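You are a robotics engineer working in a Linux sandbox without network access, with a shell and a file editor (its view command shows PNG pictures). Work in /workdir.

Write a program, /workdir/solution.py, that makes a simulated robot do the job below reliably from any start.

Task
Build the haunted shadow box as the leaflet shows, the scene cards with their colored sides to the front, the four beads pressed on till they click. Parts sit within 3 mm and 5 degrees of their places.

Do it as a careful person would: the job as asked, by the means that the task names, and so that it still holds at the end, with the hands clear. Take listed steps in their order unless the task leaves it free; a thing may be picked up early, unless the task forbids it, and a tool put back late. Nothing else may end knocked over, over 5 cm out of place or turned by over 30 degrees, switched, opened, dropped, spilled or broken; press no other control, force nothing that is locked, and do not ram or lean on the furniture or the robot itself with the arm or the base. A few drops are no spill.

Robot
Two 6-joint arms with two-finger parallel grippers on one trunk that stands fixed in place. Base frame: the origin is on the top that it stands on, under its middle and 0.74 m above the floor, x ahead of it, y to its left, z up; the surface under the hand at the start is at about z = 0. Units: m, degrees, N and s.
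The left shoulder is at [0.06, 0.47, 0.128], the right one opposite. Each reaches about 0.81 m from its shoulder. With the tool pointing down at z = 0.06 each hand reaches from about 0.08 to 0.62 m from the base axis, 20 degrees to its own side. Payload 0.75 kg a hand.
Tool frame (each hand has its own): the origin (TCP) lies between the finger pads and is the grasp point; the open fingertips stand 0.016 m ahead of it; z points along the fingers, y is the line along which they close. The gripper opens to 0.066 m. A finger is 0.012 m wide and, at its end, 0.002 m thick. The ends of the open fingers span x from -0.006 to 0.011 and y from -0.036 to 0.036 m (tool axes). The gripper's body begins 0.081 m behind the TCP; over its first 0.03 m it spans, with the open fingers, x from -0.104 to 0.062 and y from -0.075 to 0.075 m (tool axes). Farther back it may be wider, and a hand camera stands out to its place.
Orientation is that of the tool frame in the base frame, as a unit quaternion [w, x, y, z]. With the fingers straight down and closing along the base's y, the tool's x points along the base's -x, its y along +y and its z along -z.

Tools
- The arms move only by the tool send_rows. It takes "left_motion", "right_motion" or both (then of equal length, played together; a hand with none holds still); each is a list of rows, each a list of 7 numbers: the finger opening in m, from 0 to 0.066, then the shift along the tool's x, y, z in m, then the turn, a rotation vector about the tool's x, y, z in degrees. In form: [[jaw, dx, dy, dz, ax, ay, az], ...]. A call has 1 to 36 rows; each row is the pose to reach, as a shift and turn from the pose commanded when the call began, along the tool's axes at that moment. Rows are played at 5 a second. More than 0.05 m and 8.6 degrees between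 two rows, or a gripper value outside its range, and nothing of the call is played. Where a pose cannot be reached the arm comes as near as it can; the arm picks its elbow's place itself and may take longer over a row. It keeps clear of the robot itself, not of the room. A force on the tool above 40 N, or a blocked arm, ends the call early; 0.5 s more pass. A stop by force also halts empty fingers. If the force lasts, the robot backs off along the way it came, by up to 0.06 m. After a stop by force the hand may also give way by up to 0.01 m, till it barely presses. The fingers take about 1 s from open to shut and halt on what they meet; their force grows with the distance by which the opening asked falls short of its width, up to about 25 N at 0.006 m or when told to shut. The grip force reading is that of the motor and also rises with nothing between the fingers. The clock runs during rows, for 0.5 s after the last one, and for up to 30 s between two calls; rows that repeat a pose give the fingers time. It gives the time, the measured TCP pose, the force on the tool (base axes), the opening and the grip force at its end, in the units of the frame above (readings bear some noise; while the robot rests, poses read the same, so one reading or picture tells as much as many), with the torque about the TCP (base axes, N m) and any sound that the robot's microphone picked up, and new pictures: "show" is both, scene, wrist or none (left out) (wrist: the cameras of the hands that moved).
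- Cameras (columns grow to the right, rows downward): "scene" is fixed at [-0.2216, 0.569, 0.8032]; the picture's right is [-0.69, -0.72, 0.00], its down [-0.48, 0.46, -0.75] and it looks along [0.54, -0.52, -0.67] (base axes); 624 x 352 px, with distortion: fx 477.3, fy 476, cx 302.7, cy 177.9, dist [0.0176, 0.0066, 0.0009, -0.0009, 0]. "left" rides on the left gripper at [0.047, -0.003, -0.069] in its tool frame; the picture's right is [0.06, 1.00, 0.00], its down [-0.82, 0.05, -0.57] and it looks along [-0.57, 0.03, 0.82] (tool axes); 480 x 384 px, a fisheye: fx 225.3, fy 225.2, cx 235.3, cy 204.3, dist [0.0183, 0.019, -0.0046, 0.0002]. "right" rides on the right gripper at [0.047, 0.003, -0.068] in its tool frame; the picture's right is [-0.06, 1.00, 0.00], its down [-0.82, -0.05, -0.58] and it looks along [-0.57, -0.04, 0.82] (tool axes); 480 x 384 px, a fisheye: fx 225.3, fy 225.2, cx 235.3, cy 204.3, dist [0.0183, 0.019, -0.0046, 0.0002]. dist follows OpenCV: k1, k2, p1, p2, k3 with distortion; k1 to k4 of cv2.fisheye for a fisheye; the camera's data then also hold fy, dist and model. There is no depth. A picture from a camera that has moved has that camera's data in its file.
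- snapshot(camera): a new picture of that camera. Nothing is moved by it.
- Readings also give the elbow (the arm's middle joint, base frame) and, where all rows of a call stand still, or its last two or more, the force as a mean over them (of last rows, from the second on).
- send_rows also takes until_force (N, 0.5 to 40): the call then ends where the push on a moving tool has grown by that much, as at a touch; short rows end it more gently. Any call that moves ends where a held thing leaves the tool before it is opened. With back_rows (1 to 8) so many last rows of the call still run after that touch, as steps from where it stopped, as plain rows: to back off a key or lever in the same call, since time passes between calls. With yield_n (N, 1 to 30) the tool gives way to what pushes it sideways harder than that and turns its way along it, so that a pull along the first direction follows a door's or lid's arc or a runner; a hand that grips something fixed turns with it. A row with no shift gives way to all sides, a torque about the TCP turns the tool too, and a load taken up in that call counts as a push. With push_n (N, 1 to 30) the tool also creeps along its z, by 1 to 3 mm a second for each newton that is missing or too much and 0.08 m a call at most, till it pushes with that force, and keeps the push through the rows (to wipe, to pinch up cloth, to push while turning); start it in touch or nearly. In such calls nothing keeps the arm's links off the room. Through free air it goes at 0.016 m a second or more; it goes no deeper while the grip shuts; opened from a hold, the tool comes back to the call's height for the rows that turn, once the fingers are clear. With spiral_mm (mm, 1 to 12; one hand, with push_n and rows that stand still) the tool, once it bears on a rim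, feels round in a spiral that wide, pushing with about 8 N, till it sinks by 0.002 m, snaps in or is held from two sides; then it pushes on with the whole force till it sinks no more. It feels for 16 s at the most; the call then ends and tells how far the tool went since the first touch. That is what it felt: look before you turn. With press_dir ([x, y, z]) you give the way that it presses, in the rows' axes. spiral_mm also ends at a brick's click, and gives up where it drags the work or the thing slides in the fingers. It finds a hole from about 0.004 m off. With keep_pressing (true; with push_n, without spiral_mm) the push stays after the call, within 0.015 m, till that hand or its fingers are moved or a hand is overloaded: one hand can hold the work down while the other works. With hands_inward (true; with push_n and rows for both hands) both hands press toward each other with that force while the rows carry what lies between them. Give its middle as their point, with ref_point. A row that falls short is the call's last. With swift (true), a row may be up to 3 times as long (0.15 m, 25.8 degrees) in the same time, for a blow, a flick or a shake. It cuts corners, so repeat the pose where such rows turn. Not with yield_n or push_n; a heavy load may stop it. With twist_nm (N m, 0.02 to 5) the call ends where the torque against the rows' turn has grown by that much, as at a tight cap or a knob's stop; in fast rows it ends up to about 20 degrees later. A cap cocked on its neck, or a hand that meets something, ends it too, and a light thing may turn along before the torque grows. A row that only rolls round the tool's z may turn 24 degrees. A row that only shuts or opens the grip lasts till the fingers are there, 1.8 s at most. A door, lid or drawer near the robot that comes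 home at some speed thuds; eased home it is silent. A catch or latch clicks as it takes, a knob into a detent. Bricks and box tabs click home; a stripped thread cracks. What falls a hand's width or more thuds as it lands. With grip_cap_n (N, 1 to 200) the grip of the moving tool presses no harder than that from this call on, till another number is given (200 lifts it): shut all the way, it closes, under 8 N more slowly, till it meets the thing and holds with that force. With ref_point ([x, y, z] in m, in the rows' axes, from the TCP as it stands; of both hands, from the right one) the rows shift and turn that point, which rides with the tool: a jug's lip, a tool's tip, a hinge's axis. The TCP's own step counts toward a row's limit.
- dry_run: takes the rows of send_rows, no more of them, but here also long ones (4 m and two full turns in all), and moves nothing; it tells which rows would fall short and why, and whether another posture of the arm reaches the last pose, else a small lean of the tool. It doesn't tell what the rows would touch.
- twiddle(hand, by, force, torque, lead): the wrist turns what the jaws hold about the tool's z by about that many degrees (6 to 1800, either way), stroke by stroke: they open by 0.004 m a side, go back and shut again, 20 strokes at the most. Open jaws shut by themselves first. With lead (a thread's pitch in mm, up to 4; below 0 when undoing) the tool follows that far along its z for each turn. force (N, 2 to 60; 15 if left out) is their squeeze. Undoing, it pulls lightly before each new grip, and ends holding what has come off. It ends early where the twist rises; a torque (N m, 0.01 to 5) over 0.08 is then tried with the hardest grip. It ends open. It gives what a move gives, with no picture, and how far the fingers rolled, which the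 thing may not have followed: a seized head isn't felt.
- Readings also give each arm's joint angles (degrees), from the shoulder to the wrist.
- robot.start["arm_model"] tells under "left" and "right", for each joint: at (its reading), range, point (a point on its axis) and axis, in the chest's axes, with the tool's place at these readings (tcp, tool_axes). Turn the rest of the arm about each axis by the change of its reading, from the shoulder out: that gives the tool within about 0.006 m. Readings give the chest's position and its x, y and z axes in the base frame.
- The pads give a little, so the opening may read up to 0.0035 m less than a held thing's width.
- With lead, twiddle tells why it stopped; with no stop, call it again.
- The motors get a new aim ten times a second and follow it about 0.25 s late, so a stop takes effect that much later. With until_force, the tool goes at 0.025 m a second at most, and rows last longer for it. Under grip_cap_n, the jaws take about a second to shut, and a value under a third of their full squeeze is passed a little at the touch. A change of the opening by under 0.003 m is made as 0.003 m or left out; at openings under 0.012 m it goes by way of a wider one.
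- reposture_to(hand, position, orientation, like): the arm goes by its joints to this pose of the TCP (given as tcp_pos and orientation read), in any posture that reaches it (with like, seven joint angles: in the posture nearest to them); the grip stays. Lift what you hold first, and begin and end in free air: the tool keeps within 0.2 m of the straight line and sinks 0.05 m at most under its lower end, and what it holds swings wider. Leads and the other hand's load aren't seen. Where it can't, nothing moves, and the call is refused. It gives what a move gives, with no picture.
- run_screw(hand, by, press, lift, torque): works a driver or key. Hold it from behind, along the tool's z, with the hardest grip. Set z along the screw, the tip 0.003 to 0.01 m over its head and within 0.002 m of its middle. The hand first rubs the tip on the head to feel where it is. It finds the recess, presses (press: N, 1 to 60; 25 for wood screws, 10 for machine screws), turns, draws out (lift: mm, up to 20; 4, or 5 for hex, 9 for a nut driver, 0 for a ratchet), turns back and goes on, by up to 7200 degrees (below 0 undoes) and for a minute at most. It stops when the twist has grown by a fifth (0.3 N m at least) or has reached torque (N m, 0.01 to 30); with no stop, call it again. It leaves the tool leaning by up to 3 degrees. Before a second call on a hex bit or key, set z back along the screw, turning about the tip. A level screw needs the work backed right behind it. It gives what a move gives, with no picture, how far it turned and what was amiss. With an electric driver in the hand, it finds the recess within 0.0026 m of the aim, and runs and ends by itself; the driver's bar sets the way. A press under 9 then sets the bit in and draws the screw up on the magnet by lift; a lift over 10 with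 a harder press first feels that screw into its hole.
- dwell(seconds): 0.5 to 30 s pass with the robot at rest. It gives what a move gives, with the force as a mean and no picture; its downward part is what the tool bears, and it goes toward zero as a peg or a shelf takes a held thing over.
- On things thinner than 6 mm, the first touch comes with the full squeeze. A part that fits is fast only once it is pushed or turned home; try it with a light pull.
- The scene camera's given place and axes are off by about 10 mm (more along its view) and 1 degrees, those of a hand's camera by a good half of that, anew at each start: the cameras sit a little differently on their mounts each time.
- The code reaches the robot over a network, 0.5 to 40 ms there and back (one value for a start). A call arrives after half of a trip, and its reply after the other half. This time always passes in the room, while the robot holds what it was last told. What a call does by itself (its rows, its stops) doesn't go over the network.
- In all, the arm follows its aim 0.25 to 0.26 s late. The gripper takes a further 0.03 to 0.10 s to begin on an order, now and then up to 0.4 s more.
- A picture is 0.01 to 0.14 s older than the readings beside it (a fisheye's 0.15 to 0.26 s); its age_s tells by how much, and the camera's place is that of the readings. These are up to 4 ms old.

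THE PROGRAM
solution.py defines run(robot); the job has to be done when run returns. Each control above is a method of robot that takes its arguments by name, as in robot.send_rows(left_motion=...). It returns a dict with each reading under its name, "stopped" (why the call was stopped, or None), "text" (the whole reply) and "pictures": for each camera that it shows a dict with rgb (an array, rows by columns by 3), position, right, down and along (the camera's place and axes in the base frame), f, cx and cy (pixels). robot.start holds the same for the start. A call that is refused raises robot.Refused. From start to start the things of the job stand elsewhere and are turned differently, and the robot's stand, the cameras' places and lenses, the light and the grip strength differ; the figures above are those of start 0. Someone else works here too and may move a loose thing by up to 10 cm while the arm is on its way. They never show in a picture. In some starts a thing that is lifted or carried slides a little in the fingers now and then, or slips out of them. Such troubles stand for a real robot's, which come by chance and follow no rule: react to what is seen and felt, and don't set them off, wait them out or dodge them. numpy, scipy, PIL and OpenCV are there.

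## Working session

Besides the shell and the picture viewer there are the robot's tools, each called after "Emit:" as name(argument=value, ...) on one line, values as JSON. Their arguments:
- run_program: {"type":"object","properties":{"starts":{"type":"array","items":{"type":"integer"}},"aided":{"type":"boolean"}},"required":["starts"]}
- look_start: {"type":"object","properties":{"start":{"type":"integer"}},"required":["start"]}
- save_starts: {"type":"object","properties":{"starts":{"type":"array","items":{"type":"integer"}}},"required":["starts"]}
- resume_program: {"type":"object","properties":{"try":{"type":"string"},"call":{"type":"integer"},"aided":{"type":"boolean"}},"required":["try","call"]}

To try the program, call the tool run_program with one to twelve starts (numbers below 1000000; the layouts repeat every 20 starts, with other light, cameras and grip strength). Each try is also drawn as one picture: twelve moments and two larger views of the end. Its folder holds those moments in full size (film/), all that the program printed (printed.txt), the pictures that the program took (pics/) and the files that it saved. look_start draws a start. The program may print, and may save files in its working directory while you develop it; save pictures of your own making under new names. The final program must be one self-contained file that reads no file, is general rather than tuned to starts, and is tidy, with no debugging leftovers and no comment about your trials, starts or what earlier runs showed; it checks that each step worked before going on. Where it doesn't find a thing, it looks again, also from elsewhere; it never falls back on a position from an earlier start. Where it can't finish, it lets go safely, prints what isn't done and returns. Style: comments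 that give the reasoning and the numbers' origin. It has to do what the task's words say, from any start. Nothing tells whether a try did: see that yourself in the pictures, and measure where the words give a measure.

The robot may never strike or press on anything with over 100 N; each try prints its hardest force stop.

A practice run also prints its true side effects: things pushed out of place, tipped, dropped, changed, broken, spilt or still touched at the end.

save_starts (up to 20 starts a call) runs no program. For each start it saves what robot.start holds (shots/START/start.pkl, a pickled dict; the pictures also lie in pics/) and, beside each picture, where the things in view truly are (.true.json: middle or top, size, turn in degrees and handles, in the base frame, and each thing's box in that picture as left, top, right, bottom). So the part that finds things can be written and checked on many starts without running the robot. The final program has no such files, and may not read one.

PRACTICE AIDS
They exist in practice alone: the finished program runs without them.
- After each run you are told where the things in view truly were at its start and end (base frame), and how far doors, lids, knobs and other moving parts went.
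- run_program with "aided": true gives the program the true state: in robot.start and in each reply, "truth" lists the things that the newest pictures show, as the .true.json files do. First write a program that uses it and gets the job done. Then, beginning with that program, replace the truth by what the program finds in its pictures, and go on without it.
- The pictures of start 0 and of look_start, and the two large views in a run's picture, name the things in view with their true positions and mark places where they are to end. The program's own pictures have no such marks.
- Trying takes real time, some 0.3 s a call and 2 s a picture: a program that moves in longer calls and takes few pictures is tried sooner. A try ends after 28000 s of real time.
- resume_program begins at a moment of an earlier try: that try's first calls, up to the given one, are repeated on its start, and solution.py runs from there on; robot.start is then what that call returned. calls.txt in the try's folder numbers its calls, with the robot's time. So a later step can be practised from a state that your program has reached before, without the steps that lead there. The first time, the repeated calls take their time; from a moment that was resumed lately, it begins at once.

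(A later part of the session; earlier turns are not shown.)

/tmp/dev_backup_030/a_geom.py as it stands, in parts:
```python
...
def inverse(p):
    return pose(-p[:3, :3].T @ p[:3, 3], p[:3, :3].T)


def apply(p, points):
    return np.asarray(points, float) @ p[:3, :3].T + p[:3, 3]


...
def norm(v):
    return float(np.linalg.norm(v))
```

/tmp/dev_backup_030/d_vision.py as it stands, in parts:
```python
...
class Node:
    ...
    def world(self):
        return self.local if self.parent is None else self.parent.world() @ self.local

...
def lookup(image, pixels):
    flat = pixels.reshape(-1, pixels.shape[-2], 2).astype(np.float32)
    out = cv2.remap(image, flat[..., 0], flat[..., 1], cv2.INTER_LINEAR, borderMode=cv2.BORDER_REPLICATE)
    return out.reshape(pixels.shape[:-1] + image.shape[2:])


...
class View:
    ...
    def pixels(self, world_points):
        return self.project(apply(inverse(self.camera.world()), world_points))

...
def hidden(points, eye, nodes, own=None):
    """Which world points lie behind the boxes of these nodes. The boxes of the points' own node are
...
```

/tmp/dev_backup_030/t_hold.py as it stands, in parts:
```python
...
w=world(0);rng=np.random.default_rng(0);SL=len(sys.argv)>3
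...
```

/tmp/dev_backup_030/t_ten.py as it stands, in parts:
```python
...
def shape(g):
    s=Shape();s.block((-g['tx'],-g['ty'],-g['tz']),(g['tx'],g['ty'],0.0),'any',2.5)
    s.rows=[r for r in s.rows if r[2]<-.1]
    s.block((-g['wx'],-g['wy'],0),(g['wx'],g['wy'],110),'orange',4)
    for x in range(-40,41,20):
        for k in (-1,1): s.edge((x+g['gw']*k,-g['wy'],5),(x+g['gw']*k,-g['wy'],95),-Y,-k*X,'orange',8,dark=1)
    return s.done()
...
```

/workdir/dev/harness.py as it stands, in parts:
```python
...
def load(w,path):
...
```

```bash
cd /workdir; sed -n '/STEP pick blue card \[131\]/,/STEP pick blue card \[151\]/p' runs/031_start41/dbg.txt | cut -c1-170; echo; sed -n '/STEP pick purple card \[236\]/,/===== black/p' runs/031_start42/dbg.txt | cut -c1-190 | head -48; echo;  sed -n '/STEP pick purple card \[196\]/,/STEP pick purple card \[207\]/p' runs/031_start45/dbg.txt | cut -c1-190
```

```text
STEP pick blue card [131] pic 44 [] [313. 184.  72.]
  [132] t=254.6 left rows 30 at [332.  197.5 163.9] err [2.78 0.17 2.43] rot 0.75 F [-0.1 -0.7  1.7] jaw 65.9 
  [133] fit pics [44] rack:0.94/16 purple card:0.24/34 black card:0.88/48 green card:0.96/52 white card:0.27/73 blue card:0.95/22
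       palm [-0.1  -0.3  -0.11 -0.04 -0.04  0.04] +- [1.3  1.75 1.51 0.17 0.08 0.14]
  [134] t=256.8 left rows 5 at [334.1 170.4 140.8] err [1.32 0.2  1.38] rot 0.38 F [-3.1  2.3  0.4] jaw 14.7 
  [135] t=257.7 left rows 1 at [332.  169.7 140.9] err [-0.8  -0.58  0.09] rot 0.46 F [-0.7 -0.9 -1.1] jaw 14.7 
  [136] t=258.6 left rows 1 at [332.  169.7 141. ] err [-0.78 -0.56  0.66] rot 0.42 F [ 0.1 -0.6 -0.6] jaw 14.7 
  [137] t=259.5 left rows 1 at [332.1 169.7 141. ] err [-0.69 -0.56  0.57] rot 0.41 F [ 0.1 -0.8 -1.3] jaw 14.7 
  [138] t=261.2 left rows 5 at [336.4 151.2 125.2] err [1.15 0.28 1.4 ] rot 0.2 F [-1.9  2.6 -0.3] jaw 14.7 
  [139] t=262.1 left rows 1 at [334.9 150.7 125.6] err [-0.39 -0.24  0.32] rot 0.18 F [ 0.2 -0.7 -0.2] jaw 14.7 
grip blue card 6.5 3.0 24.1
blue card: the fingers missed the blue card
  [142] t=271.3 left rows 8 at [331.2 196.9 163.3] err [-0.5  -0.53 -0.88] rot 0.24 F [ 3.8 -2.2 -0.7] jaw 13.7 contact
STEP pick blue card [142] pic 45 [] [313. 184.  72.]
  [143] t=273.8 left rows 4 at [329.8 197.5 161. ] err [ 0.26  0.2  -0.22] rot 0.52 F [ 1.1 -0.7  1.1] jaw 65.9 
  [144] fit pics [45] rack:0.93/14 purple card:0.00/2 black card:0.88/49 green card:0.96/53 white card:0.24/71 blue card:0.56/55
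       palm [ 0.36 -0.04  0.06 -0.03  0.02  0.  ] +- [1.32 1.74 1.5  0.17 0.08 0.14]
       blue card [ 0.23  0.1   0.14 -0.52 -0.18 -0.43] +- [0.82 1.15 0.68 0.68 0.62 0.52]
  [145] t=276.2 left rows 6 at [341.8 159.  137.2] err [0.24 0.95 0.75] rot 0.2 F [-2.2  3.1 -0.7] jaw 14.5 
  [146] t=277.1 left rows 1 at [341.7 158.7 137.4] err [ 0.13  0.59 -0.81] rot 0.32 F [ 0.5 -0.2 -0.5] jaw 14.5 
  [147] t=278.8 left rows 5 at [341.6 138.6 120.3] err [ 1.39 -1.08  0.8 ] rot 0.26 F [-2.5  2.4  0.5] jaw 14.5 
  [148] t=279.7 left rows 1 at [340.4 139.5 119.4] err [ 0.12 -0.1   0.05] rot 0.15 F [-1.6  1.4 -0.3] jaw 14.5 
grip blue card 8.0 3.0 23.8
blue card: the fingers missed the blue card
  [151] t=289.8 left rows 10 at [330.3 197.  160. ] err [ 0.71 -0.64 -0.73] rot 0.29 F [ 3.3 -2.7 -0.4] jaw 13.9 contact
STEP pick blue card [151] pic 46 [] [318. 179.  72.]

STEP pick purple card [236] pic 79 [] [314. 135.  45.]
  [237] t=568.0 left rows 22 at [321.1  94.2 137.7] err [ 0.08 -1.36  1.07] rot 0.19 F [-1.8  2.5 -0.1] jaw 65.9 
  [239] t=571.7 left rows 9 at [325.3 240.1 257.5] err [ 0.57 -0.19 -0.72] rot 0.23 F [-1.5  0.  -3. ] jaw 65.9 
  [240] fit pics [80] rack:0.44/77 purple card:0.92/91 black card:0.85/98 green card:0.16/96 white card:0.31/64
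purple card: the rack has moved
STEP pick purple card [240] pic 81 [] [314. 135.  45.]
  [241] t=576.3 left rows 9 at [320.5  96.3 138.6] err [-0.33  0.53  1.89] rot 0.3 F [0.4 0.8 1.3] jaw 65.9 
  [242] fit pics [81] rack:0.56/41 black card:0.82/90 green card:0.10/29 white card:0.17/83 purple card:0.90/90
       purple card [ 0.07 -0.72 -0.29  0.16 -0.02  0.77] +- [0.43 0.36 0.21 0.17 0.45 0.28]
  [243] t=578.5 left rows 5 at [335.4  91.6 104.6] err [-0.17 -1.19  0.22] rot 0.26 F [-1.2  2.9  0.3] jaw 25.9 
  [244] t=579.4 left rows 1 at [336.   91.7 104.6] err [ 0.43 -0.99  0.  ] rot 0.31 F [-0.3  1.3 -0.5] jaw 25.9 
  [245] t=580.4 left rows 1 at [336.1  91.7 104.7] err [ 0.53 -0.99  0.34] rot 0.35 F [ 2.2 -2.  -0.7] jaw 25.9 
  [246] t=581.3 left rows 1 at [336.   91.7 104.6] err [ 0.43 -0.99  0.18] rot 0.35 F [ 2.2 -2.3  0.4] jaw 25.9 
  [247] t=582.2 left rows 1 at [335.9  91.8 104.6] err [ 0.34 -0.89  0.24] rot 0.33 F [ 0.7 -1.7  0.7] jaw 25.9 
  [248] t=583.1 left rows 1 at [335.9  91.8 104.6] err [ 0.34 -0.9   0.19] rot 0.29 F [ 1.8 -2.5 -0.5] jaw 25.9 
  [249] t=584.9 left rows 5 at [345.8  91.9  82.6] err [-0.53 -0.31  0.83] rot 0.1 F [ 0.7 -1.1  1.8] jaw 25.9 
  [250] t=586.6 left rows 4 at [348.2  92.8  77.6] err [ 0.51 -0.18  0.39] rot 0.16 F [-0.6 -0.4  1.4] jaw 25.9 contact
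grip purple card 15.0 16.0 21.8
  [252] t=589.6 left rows 6 at [348.4  94.5  98.5] err [ 0.52  0.62 -0.41] rot 0.37 F [ 0.2  0.  -3.7] jaw 15.0 contact
STEP hand_over left [252] pic 82  
  [253] t=597.1 left rows 29 at [247.8  18.1 287.6] err [-0.33  0.48 -2.18] rot 0.7 F [-2.3  2.9 -1.3] jaw 15.0 
  [255] t=602.8 right rows 16 at [204.2 -78.5 303.5] err [ 1.47 -0.31 -1.6 ] rot 0.3 F [1.  3.5 1.6] jaw 65.9 
  [257] fit pics [82, 83] base:1.00/107 wall:0.97/112 wall:0.88/119 blue card:0.71/35 rack:0.43/30 black card:0.88/99 white card:0.48/99 tray:0.88/25 roof:0.77/13 bead:0.73/22 bead:0.75/28 g
       pinch [-1.3  -0.    0.91 -1.2   0.78  0.28] +- [0.11 0.1  0.26 0.16 0.12 0.09]
slid [-1.3  -0.    0.91 -1.2   0.78  0.28]
  [258] t=606.1 right rows 9 at [250.8 -51.  331.3] err [-0.1   0.47 -1.16] rot 0.22 F [-1.8 -4.6 -3.5] jaw 65.9 
  [260] fit pics [84, 85] base:0.93/152 wall:0.90/167 wall:0.89/129 blue card:0.97/35 rack:0.58/19 black card:0.82/50 white card:0.73/64 tray:0.96/25 roof:0.64/11 bead:0.75/20 bead:0.71/28 p
  [261] t=608.6 right rows 5 at [277.6 -30.8 303.7] err [-0.33  0.37  0.74] rot 0.31 F [-2.4 -3.5 -2.8] jaw 14.7 
  [262] t=610.4 right rows 5 at [292.7 -19.4 288.4] err [-0.3   0.6   1.94] rot 0.49 F [-1.3 -4.8 -1.9] jaw 14.7 
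grip purple card 2.2 3.0 22.0
  [265] t=614.8 left rows 7 at [260.9  51.1 320.4] err [-0.64 -0.79 -1.06] rot 0.37 F [ 0.   0.4 -1.8] jaw 32.0 contact
  [266] t=618.2 left rows 13 at [348.9 374.7 284.3] err [ 0.44  1.48 -0.31] rot 0.13 F [ 4.2 -1.6  3.2] jaw 32.0 
  [267] t=623.3 right rows 22 at [302.4 -14.5 269.5] err [-0.14  0.65  1.01] rot 0.17 F [-2.8 -5.9 -3.2] jaw 1.9 
  [268] t=630.8 left rows 30 at [244.6  10.5 182.7] err [ 0.83 -0.76 -0.2 ] rot 0.27 F [-0.6  1.9  0.7] jaw 65.9 
  [270] fit pics [86, 87] base:0.90/222 wall:0.82/140 wall:0.86/190 blue card:0.69/36 purple card:0.87/139
       palm [-0.51  0.03 -0.29 -0.   -0.08 -0.08] +- [0.88 1.66 1.48 0.18 0.06 0.11]
       pinch [-0.02 -0.07  0.75  1.1   0.34  0.39] +- [0.37 0.08 0.28 0.15 0.14 0.1 ]
slid [-0.02 -0.07  0.75  1.1   0.34  0.39]
  [271] t=632.2 right rows 1 at [301.6 -15.7 270.9] err [-1.12 -0.27  1.75] rot 0.23 F [3.6 7.7 3.1] jaw 1.9 
  [272] t=634.2 right rows 6 at [302.2 -14.8 248. ] err [-0.6   0.63  0.83] rot 0.08 F [4.6 6.4 2.7] jaw 1.9 
  [273] t=635.1 right rows 1 at [301.8 -14.9 245.7] err [-0.98  0.54  0.51] rot 0.1 F [3.8 6.  3.1] jaw 1.9 contact
hover [ -0.79   0.56 113.51   0.01  -0.1    0.01]
  [274] t=637.0 right rows 6 at [302.1 -15.6 238.1] err [-0.7  -0.12  0.41] rot 0.11 F [2.9 4.8 1.5] jaw 1.9 contact
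probe [ -0.5   -0.13 105.91  -0.    -0.1    0.05]
  [275] t=638.1 right rows 2 at [303. -16. 230.] err [ 0.2  -0.59 -2.17] rot 0.16 F [2.8 5.1 2.2] jaw 1.9 contact
  [277] fit pics [88, 89] base:0.93/215 wall:0.84/122 wall:0.82/181 blue card:0.88/32 purple card:0.89/140
       palm [ 0.24 -0.27  0.18 -0.02  0.03 -0.03] +- [0.89 1.66 1.48 0.18 0.06 0.12]
       pinch [-0.51  0.01  0.14 -0.2  -0.06  0.04] +- [0.26 0.07 0.23 0.14 0.15 0.1 ]

STEP pick purple card [196] pic 62 [] [253. 135.  66.]
  [198] t=391.6 right rows 26 at [183.2  74.9 155.6] err [-0.79 -1.46 -2.56] rot 0.29 F [ 0.2 -4.9  1.3] jaw 66.1 
  [200] t=397.4 right rows 21 at [ 346.  -366.9  283.8] err [-1.58  0.91  0.42] rot 0.4 F [-0.9  0.4  1.5] jaw 66.1 
  [201] t=400.1 left rows 9 at [345.  227.2 264.4] err [-0.02 -0.1   0.18] rot 0.02 F [ 4.2 -3.6  1.9] jaw 66.1 
  [202] fit pics [63] rack:0.64/69 purple card:0.92/117 black card:0.97/92 green card:0.47/73 white card:0.54/28
purple card: the rack has moved
STEP pick purple card [202] pic 64 [] [253. 136.  66.]
  [203] t=405.9 right rows 19 at [184.2  79.1 159.3] err [0.24 2.72 1.21] rot 0.41 F [ 0.2 -3.9  0.9] jaw 66.1 
  [205] t=411.5 right rows 20 at [ 346.8 -366.4  282.6] err [-0.8   1.32 -0.81] rot 0.39 F [0.4 0.2 1.7] jaw 66.1 
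  [206] t=413.3 left rows 4 at [345.8 227.2 265.2] err [ 0.8  -0.12  0.99] rot 0.13 F [-4.1  2.9 -3.4] jaw 66.1 
  [207] fit pics [65] rack:0.65/69 purple card:0.94/116 black card:0.99/91 green card:0.51/73 white card:0.64/28
purple card: the rack has moved
STEP pick purple card [207] pic 66 [] [253. 136.  66.]
```

```bash
cd /workdir; cat > dev/t_sh2.py <<'E'
import sys,glob,cv2,numpy as np,pickle
items=eval(sys.argv[1]);cols=int(sys.argv[2]) if len(sys.argv)>2 else 3
ims=[]
for run,pics in items:
    log=None
    for p in pics:
        f=glob.glob(f'/workdir/runs/{run}/fit/{p:03d}_*')
        if f: im=cv2.resize(cv2.imread(f[0]),(600,480),interpolation=cv2.INTER_AREA)
        else:
            log=log or pickle.load(open(f'/workdir/runs/{run}/log.pkl','rb'));im=cv2.resize(np.ascontiguousarray(log[p]['rgb'][::-1,::-1,::-1]),(600,480))
        cv2.putText(im,f'{run[-2:]} {p}',(5,20),0,.6,(0,0,255),2);ims.append(im)
while len(ims)%cols: ims.append(0*ims[0])
cv2.imwrite('/workdir/v/a.png',np.vstack([np.hstack(ims[i:i+cols]) for i in range(0,len(ims),cols)]))
E
python3 dev/t_sh2.py "[('031_start41',[44,45,53]),('031_start42',[79,81,82]),('031_start45',[62,63,64])]" 3
```

```text
(no output)
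```

View /workdir/v/a.png

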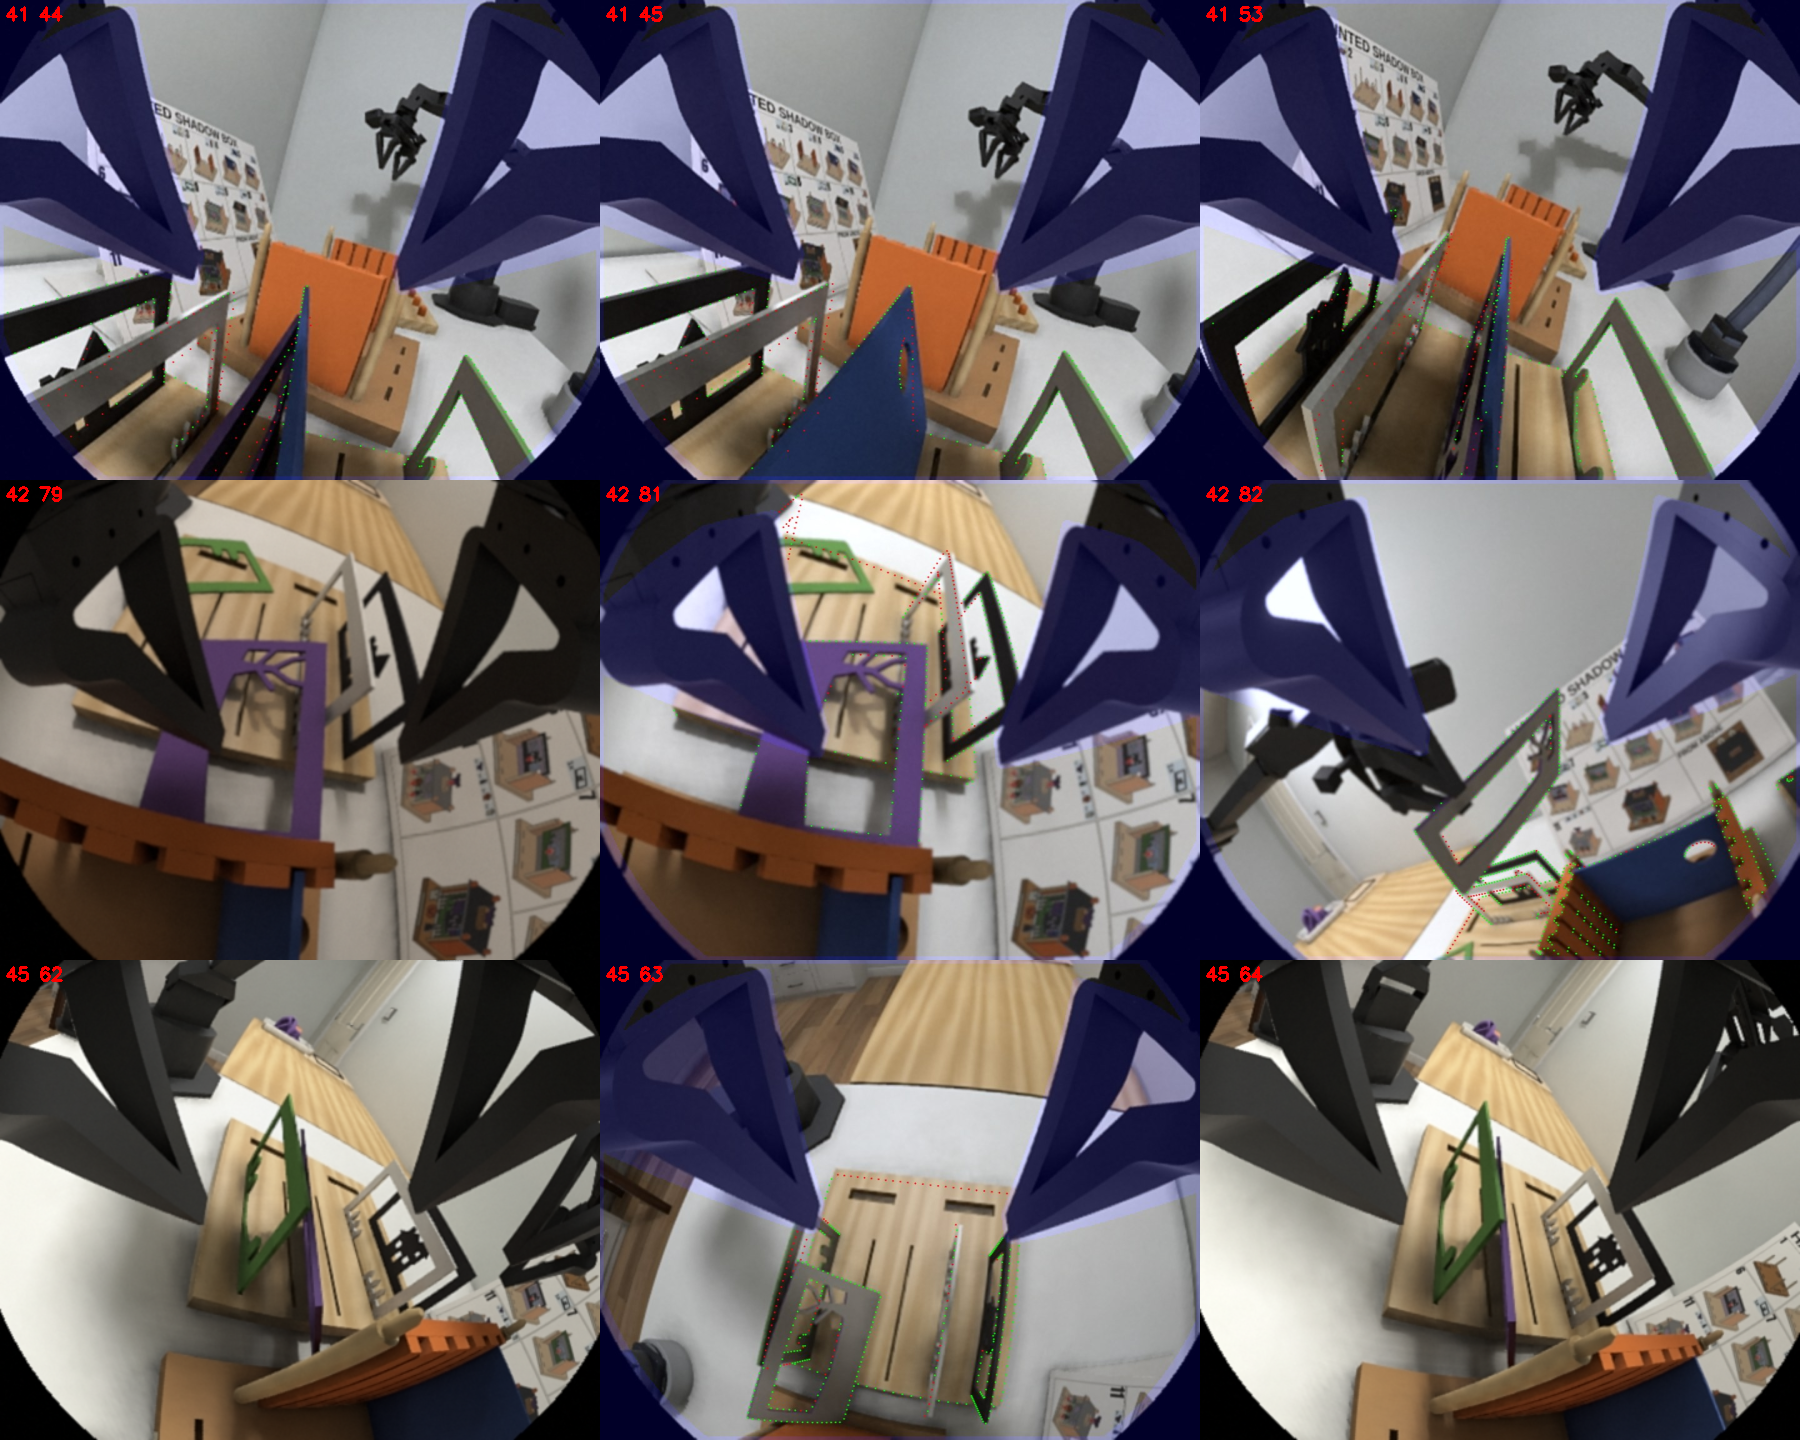

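```bash
cd /workdir; sed -n '/STEP pick blue card \[148\]/,/STEP hand_over right/p' runs/031_start42/dbg.txt | cut -c1-200 | head -16; python3 dev/t_sh2.py "[('031_start42',[51,52,53,54,55,56])]" 3; sed -n '/def hand_hulls/,/^    def /p;/def body/,/^    def /p' dev/e_arm.py
```

```text
STEP pick blue card [148] pic 54 [] [269. 158.  49.]
  [149] t=364.8 left rows 28 at [173.1 116.6 107.7] err [-1.25  0.39 -1.37] rot 0.21 F [-0.3  1.2  0.7] jaw 65.6 
  [150] fit pics [54] rack:0.74/19 purple card:0.69/39 black card:0.95/19 green card:0.41/51 white card:0.38/26 blue card:0.94/18
       palm [ 0.13 -0.33  0.17  0.06 -0.03 -0.04] +- [1.69 0.95 1.51 0.08 0.19 0.14]
       rack [-2.07  0.12  0.   -0.    0.    0.87] +- [1.97 1.92 0.01 0.01 0.01 0.32]
       blue card [ 0.1   0.04 -0.03 -0.01  0.19 -0.41] +- [0.88 0.98 0.99 0.99 0.48 0.25]
  [151] t=367.1 left rows 5 at [203.8 110.4  90.7] err [-0.32 -0.04 -0.51] rot 0.31 F [0.5 4.6 1.1] jaw 14.4 
  [152] t=368.9 left rows 5 at [224.4 108.1  77.5] err [-0.91  0.49 -0.71] rot 0.49 F [0.1 1.7 0.5] jaw 14.4 
  [153] t=369.8 left rows 1 at [225.  107.8  78.8] err [-0.24  0.25 -0.17] rot 0.25 F [ 1.2 -0.5 -0.1] jaw 14.4 
grip blue card 2.2 3.0 21.6
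  [155] t=372.9 left rows 6 at [225.2 107.4  99.9] err [-0.19 -0.3  -1.63] rot 0.3 F [ 0.6 -0.2 -4.1] jaw 2.2 contact
STEP hand_over left [155] pic 55  
  [157] t=385.5 left rows 51 at [269.8 117.  287.2] err [0.06 0.45 0.79] rot 0.3 F [-0.1 -0.8  1.3] jaw 2.2 
  [159] t=392.7 right rows 24 at [216.9  70.  349.6] err [ 0.22  1.28 -2.16] rot 0.35 F [ 1.2 -9.3 -3.4] jaw 65.9 
  [161] fit pics [55, 56] base:0.80/71 wall:0.77/150 rack:0.47/17 purple card:0.84/50 black card:0.45/87 green card:0.07/40 white card:0.40/63 tray:0.68/38 candle:0.63/35 candle:0.57/35 roof:0.84/49 b
       palm [ 0.04  0.24  0.29 -0.06 -0.08 -0.04] +- [0.34 1.75 1.77 0.21 0.05 0.08]
    def hand_hulls(self, jaw, part=None, grasp=None):
        """The hand's bodies in the tool's frame, with a part held by a grasp (the tool in the part's frame)."""
        hulls = [finger.shape.hulls.moved(pose(side * jaw / 2 * Y)) for finger, side in zip(self.fingers, (-1, 1))]
        return Hulls.join(hulls + [self.tool.shape.hulls] + ([part.shape.hulls.moved(inverse(grasp))] if part else []))

    def grasp(self):
    def body(self, q, hand):
        """The bodies of the hand with what it carries and, last, of the forearm and the elbow, at these joint readings."""
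        tool = self.true_pose(q)
        forearm = pose(tool[:3, 3] - HAND * tool[:3, 2], turn(q[0] * Z) @ turn((q[1] + q[2]) * Y))
        upper_arm = pose(self.shoulder, turn(q[0] * Z) @ turn(q[1] * Y))
        return Hulls.join([hand.moved(tool), FOREARM_HULL.moved(forearm), ELBOW_HULL.moved(upper_arm)])

    def levers(self, q, point):
```

View /workdir/v/a.png

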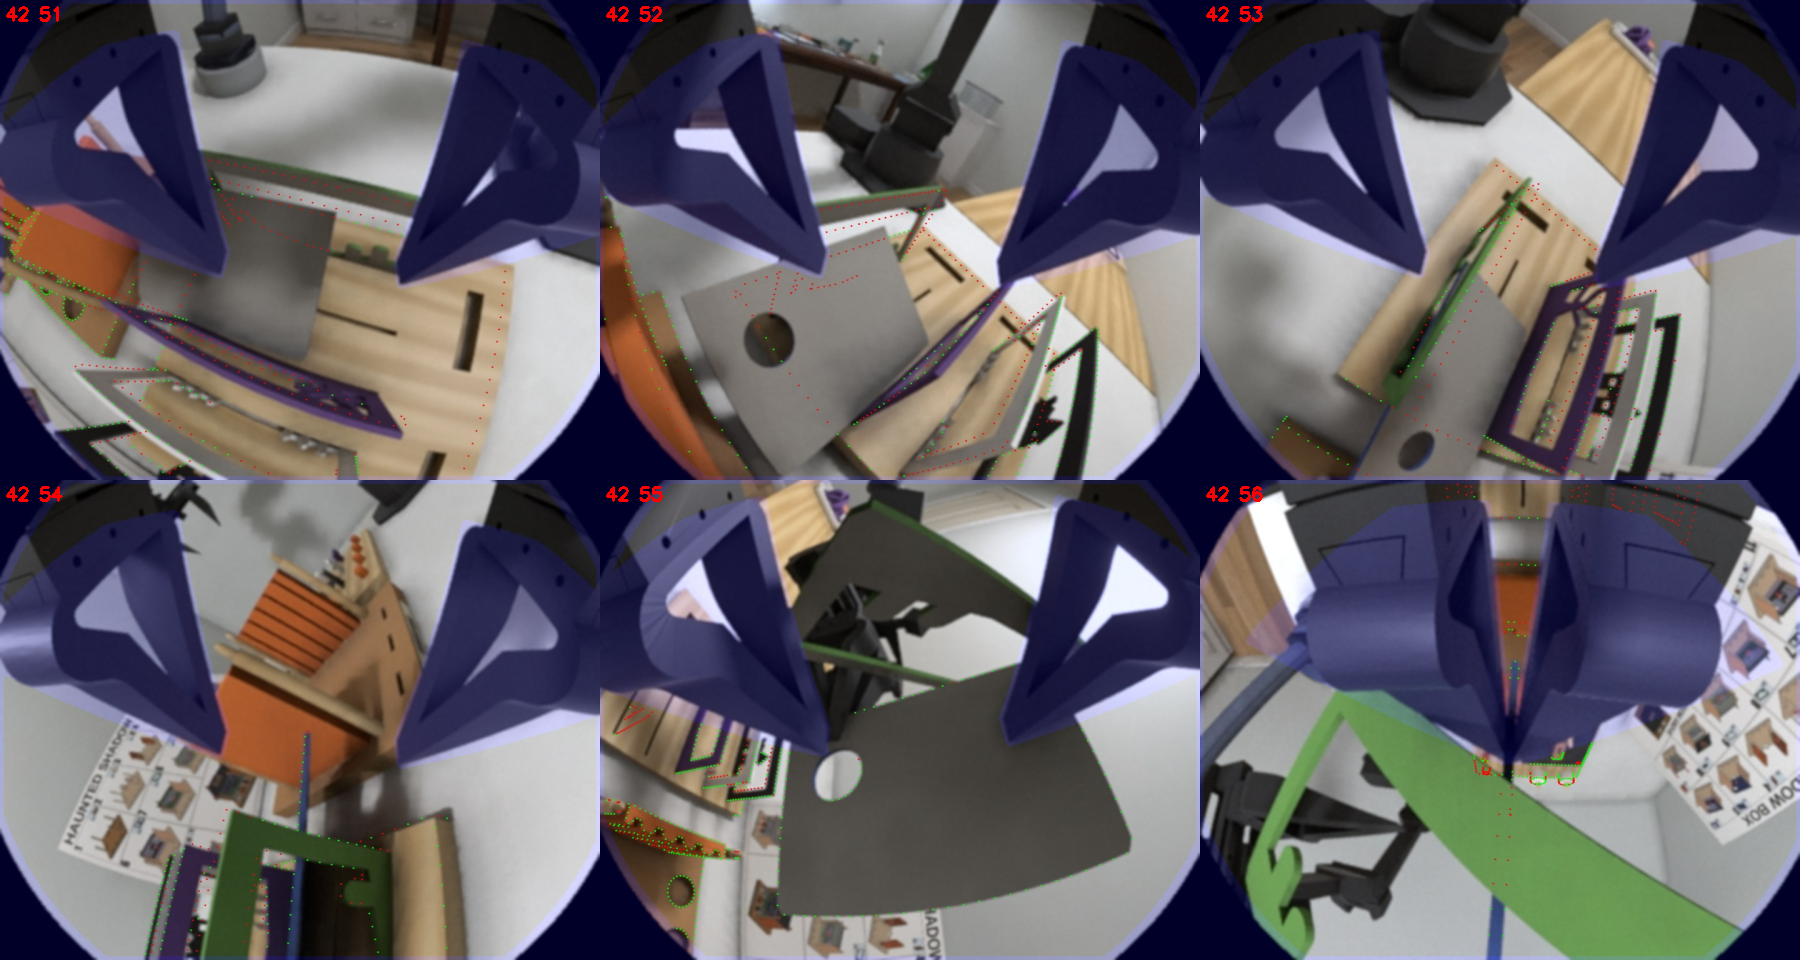

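```bash
cd /workdir/dev; sed -n '/^class Hulls/,/^class Shape/p' b_shape.py; cat > t_edge.py <<'E'
import sys,pickle
del sys.argv[1:]
from t_hold import *
np.set_printoptions(precision=1)
R={}
for run in ('026_start59','026_start65','026_start62','026_start64'):
    L=pickle.load(open(f'../runs/{run}/log.pkl','rb'))
    for p in L[2::2]:
        if 'poses' not in p: continue
        v=load([p])[0];eye=v.camera.world()[:3,3]
        for b in (w.rack,w.tray):
            half=b.shape.hulls.corners[0].max(0)
            for ax in (0,1):
                for s in (-1,1):
                    u=np.arange(-14,14.1,.5);t=np.linspace(-90,90,19);P=np.zeros((len(t),len(u),3));P[...,ax]=s*(half[ax]+u);P[...,1-ax]=t[:,None];P[...,2]=19
                    e=apply(inverse(b.world()),eye)
                    if s*e[ax]>half[ax]-20 or norm(e-P.mean((0,1)))>380: continue
                    W=apply(b.world(),P);ok=~hidden(W.reshape(-1,3)+.5*Z,eye,[n for n in w.scene if n is not b and n not in v.own]).reshape(P.shape[:2]).any(1)
                    px=v.pixels(W);ok&=(lookup(v.open,px)>.99).all(1)
                    if ok.sum()<6: continue
                    c=lookup(v.rgb,px)[ok];l=np.log(c+.05);f=np.median(l[...,0]-l[...,2],0);d=-np.gradient(f)
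                    if d.max()>.02: R.setdefault((b.name,'xy'[ax],s),[]).append(u[d.argmax()])
for k,x in sorted(R.items()): print(k,len(x),np.percentile(x,[10,25,50,75,90]))
E
OMP_NUM_THREADS=1 timeout 400 python3 t_edge.py
```

```text
class Hulls:
    """Convex bodies with eight corners each, for keeping the arms clear of things."""

    FACES = np.array([(0, 1, 3, 2), (4, 5, 7, 6), (0, 1, 5, 4), (2, 3, 7, 6), (0, 2, 6, 4), (1, 3, 7, 5)])
    EDGES = np.array([(0, 1), (0, 2), (0, 4), (1, 5), (2, 6), (3, 7)])  # the other six run alike

    def __init__(self, corners, normals=None):
        self.corners, self.normals = np.array(corners, float).reshape(-1, 8, 3), normals
        if normals is None:
            a, b, c, d = np.moveaxis(self.corners[:, self.FACES], 2, 0)
            normals = unit(np.cross(c - a, d - b))
            self.normals = normals * np.sign((normals * (a - self.corners.mean(1, keepdims=True))).sum(2, keepdims=True))
        self.levels = (self.normals @ self.corners.transpose(0, 2, 1)).max(2)

    def moved(self, p):
        return Hulls(apply(p, self.corners), self.normals @ p[:3, :3].T)

    @staticmethod
    def join(sets):
        return Hulls(np.vstack([h.corners for h in sets]), np.vstack([h.normals for h in sets]))

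    def beyond(self, other):
        heights = other.corners.transpose(1, 0, 2) @ self.normals.transpose(1, 0, 2).reshape(-1, 3).T
        return (heights.min(0).reshape(len(other.corners), 6, -1) - self.levels.T).max(1)

    def gap(self, other):
        return self.gaps(other).min()

    def gaps(self, other):
        """The distance to each of the others, or less. Each pair is parted by the best of its faces and, if it
        is close, of the planes along an edge of each."""
        gaps = np.maximum(self.beyond(other), other.beyond(self).T)
        i, j = np.nonzero((gaps < 10) & (gaps > -20))
        if len(i):
            a, b = other.corners[i], self.corners[j]
            edges = [c[:, self.EDGES[:, 1]] - c[:, self.EDGES[:, 0]] for c in (a, b)]
            axes = unit(np.cross(edges[0][:, :, None], edges[1][:, None]).reshape(len(i), -1, 3) + 1e-4)
            a, b = a @ axes.transpose(0, 2, 1), b @ axes.transpose(0, 2, 1)
            gaps[i, j] = np.maximum(gaps[i, j], np.maximum(a.min(1) - b.max(1), b.min(1) - a.max(1)).max(1))
        return gaps.min(1)


class Shape:
('rack', 'x', -1) 32 [-1.  -0.5  0.   0.1  0.5]
('rack', 'x', 1) 10 [-1.1 -1.  -0.5 -0.5 -0.5]
('rack', 'y', -1) 32 [-0.5  0.   0.5  1.6  2. ]
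('rack', 'y', 1) 4 [8.3 8.8 9.  9.  9. ]
('tray', 'x', -1) 35 [-1.3 -0.8 -0.5  0.   0. ]
('tray', 'x', 1) 17 [-1.2 -1.  -0.5  0.   0.5]
('tray', 'y', -1) 19 [-0.5  0.   0.5  1.   1.1]
('tray', 'y', 1) 16 [-0.5  0.   0.5  1.   1.2]
```

```bash
cd /workdir/dev; wc -l *.py | tail -60; cat driver.py; cat use.sh
```

```text
   311 e_arm.py
     4 ed.py
   406 f_world.py
   297 g_plan.py
   556 h_job.py
    76 harness.py
   156 lib.py
    27 t_a.py
    18 t_at.py
     8 t_b.py
    32 t_base.py
    47 t_bead.py
    29 t_bias.py
    15 t_c.py
    33 t_card.py
     4 t_cg.py
    15 t_crop.py
    23 t_edge.py
     7 t_fig.py
    28 t_find.py
    19 t_fine.py
    34 t_finger.py
    15 t_held.py
    43 t_hold.py
    47 t_hold2.py
    10 t_hull.py
    11 t_insp.py
    10 t_leaf.py
    26 t_leaf2.py
    42 t_lean.py
    20 t_lie.py
    12 t_moved.py
    20 t_near.py
    20 t_paint.py
    24 t_plan.py
     8 t_pump.py
    50 t_rack.py
    23 t_route.py
    43 t_route2.py
    17 t_sag.py
    11 t_sh.py
    13 t_sh2.py
     7 t_sheet.py
    23 t_slide.py
    25 t_ten.py
    37 t_tray.py
    19 t_tray2.py
    23 t_true.py
    33 t_twin.py
    17 t_twin2.py
    43 t_wall.py
    24 t_why.py
    23 t_x.py
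    17 t_x2.py
    26 t_x3.py
    26 t_x4.py
     9 t_x5.py
     8 t_zoom.py
     7 taps.py
  3947 total
import sys; sys.path.insert(0,'/workdir/dev')
import harness,traceback,pickle,os
import h_job
from h_job import *
h=harness.h
RESUME=None
ONLY=None   # part indices
DROPS={}    # part index: count
h.cap=1000
_install=Job.install
def install(J,part):
    w=J.world;k=w.parts.index(part)
    if not h.world: h.world=w;h.drops={w.parts[i]:n for i,n in DROPS.items()}
    if part.parent is w.base and not part.lost or ONLY and k not in ONLY: J.to_do.remove(part);return
    harness.save(w,k);print('=====',part.name)
    try: _install(J,part)
    except Setback as e:
        raise
Job.install=install
_go=Job.go_along
def go(arm,path):
    h.travelling=True
    try: _go(arm,path)
    finally: h.travelling=False
Job.go_along=staticmethod(go)
def traced(name):
    f=getattr(Job,name)
    def g(J,*a):
        t=[(x['name'],np.round(np.array(x['centre'])*1000),np.round(np.array(x['size'])*1000),x['yaw']) for x in h.truth or [] if getattr(a[0],'name','?').split()[0] in x['name']] if name=='pick' else ''
        print('STEP',name,getattr(a[0],'name',''),f'[{h.n}] pic {len(h.log)}',t if name=='pick' and a[0].was_lost else '',apply(a[0].world(),a[0].middle).round() if name=='pick' and a[0].was_lost else '')
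        if name=='find': a[0].was_lost=True
        return f(J,*a)
    setattr(Job,name,g)
Part.was_lost=False
for n in ('find','pick','hand_over','examine','set_down','drag'):
    if hasattr(Job,n): traced(n)
MISS=0
if MISS:
    h.inject=None;_aim=Job.aim;_tap=Job.tap_in
    def tap(J,arm,*a):
        if isinstance(arm.held,Figure) and not hasattr(arm.held,'missed'): arm.held.missed=1;h.inject=MISS*turn(h.rng.uniform(0,360)*Z)@X;print('dbg inject',h.inject)
        return _tap(J,arm,*a)
    Job.tap_in=tap
    Job.aim=lambda J,arm,angle,shift,tilt=(0,0,0):_aim(J,arm,angle,shift+(0 if h.inject is None else h.inject),tilt)
    def pr(*a,**k):
        if a[0]=='probe': h.inject=None
        print(*a,**k)
    h_job.print=pr
LOST=None
def prep(J):
    w=J.world;harness.load(w,RESUME)
    if LOST:
        p=w.parts[LOST];p.hang(None);p.lost=True
        for a in w.arms: a.anchor_command()
if RESUME: Job.prepare=prep
if ONLY or DROPS: Job.inspect=lambda J: None
def run(robot):
    h.rng=np.random.default_rng(0 if RESUME else int(robot.start['pictures']['left']['rgb'].sum()))
    robot=harness.start(robot)
    try: h_job.run(robot)
    except Exception: traceback.print_exc(file=sys.stdout)
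    harness.finish()
# use.sh ONLY DROPS [RESUME]
sed "s|^ONLY=None|ONLY=$1|; s|^DROPS={}|DROPS=$2|; s|^RESUME=None|RESUME=${3:-None}|" /workdir/dev/driver.py > /workdir/solution.py
```

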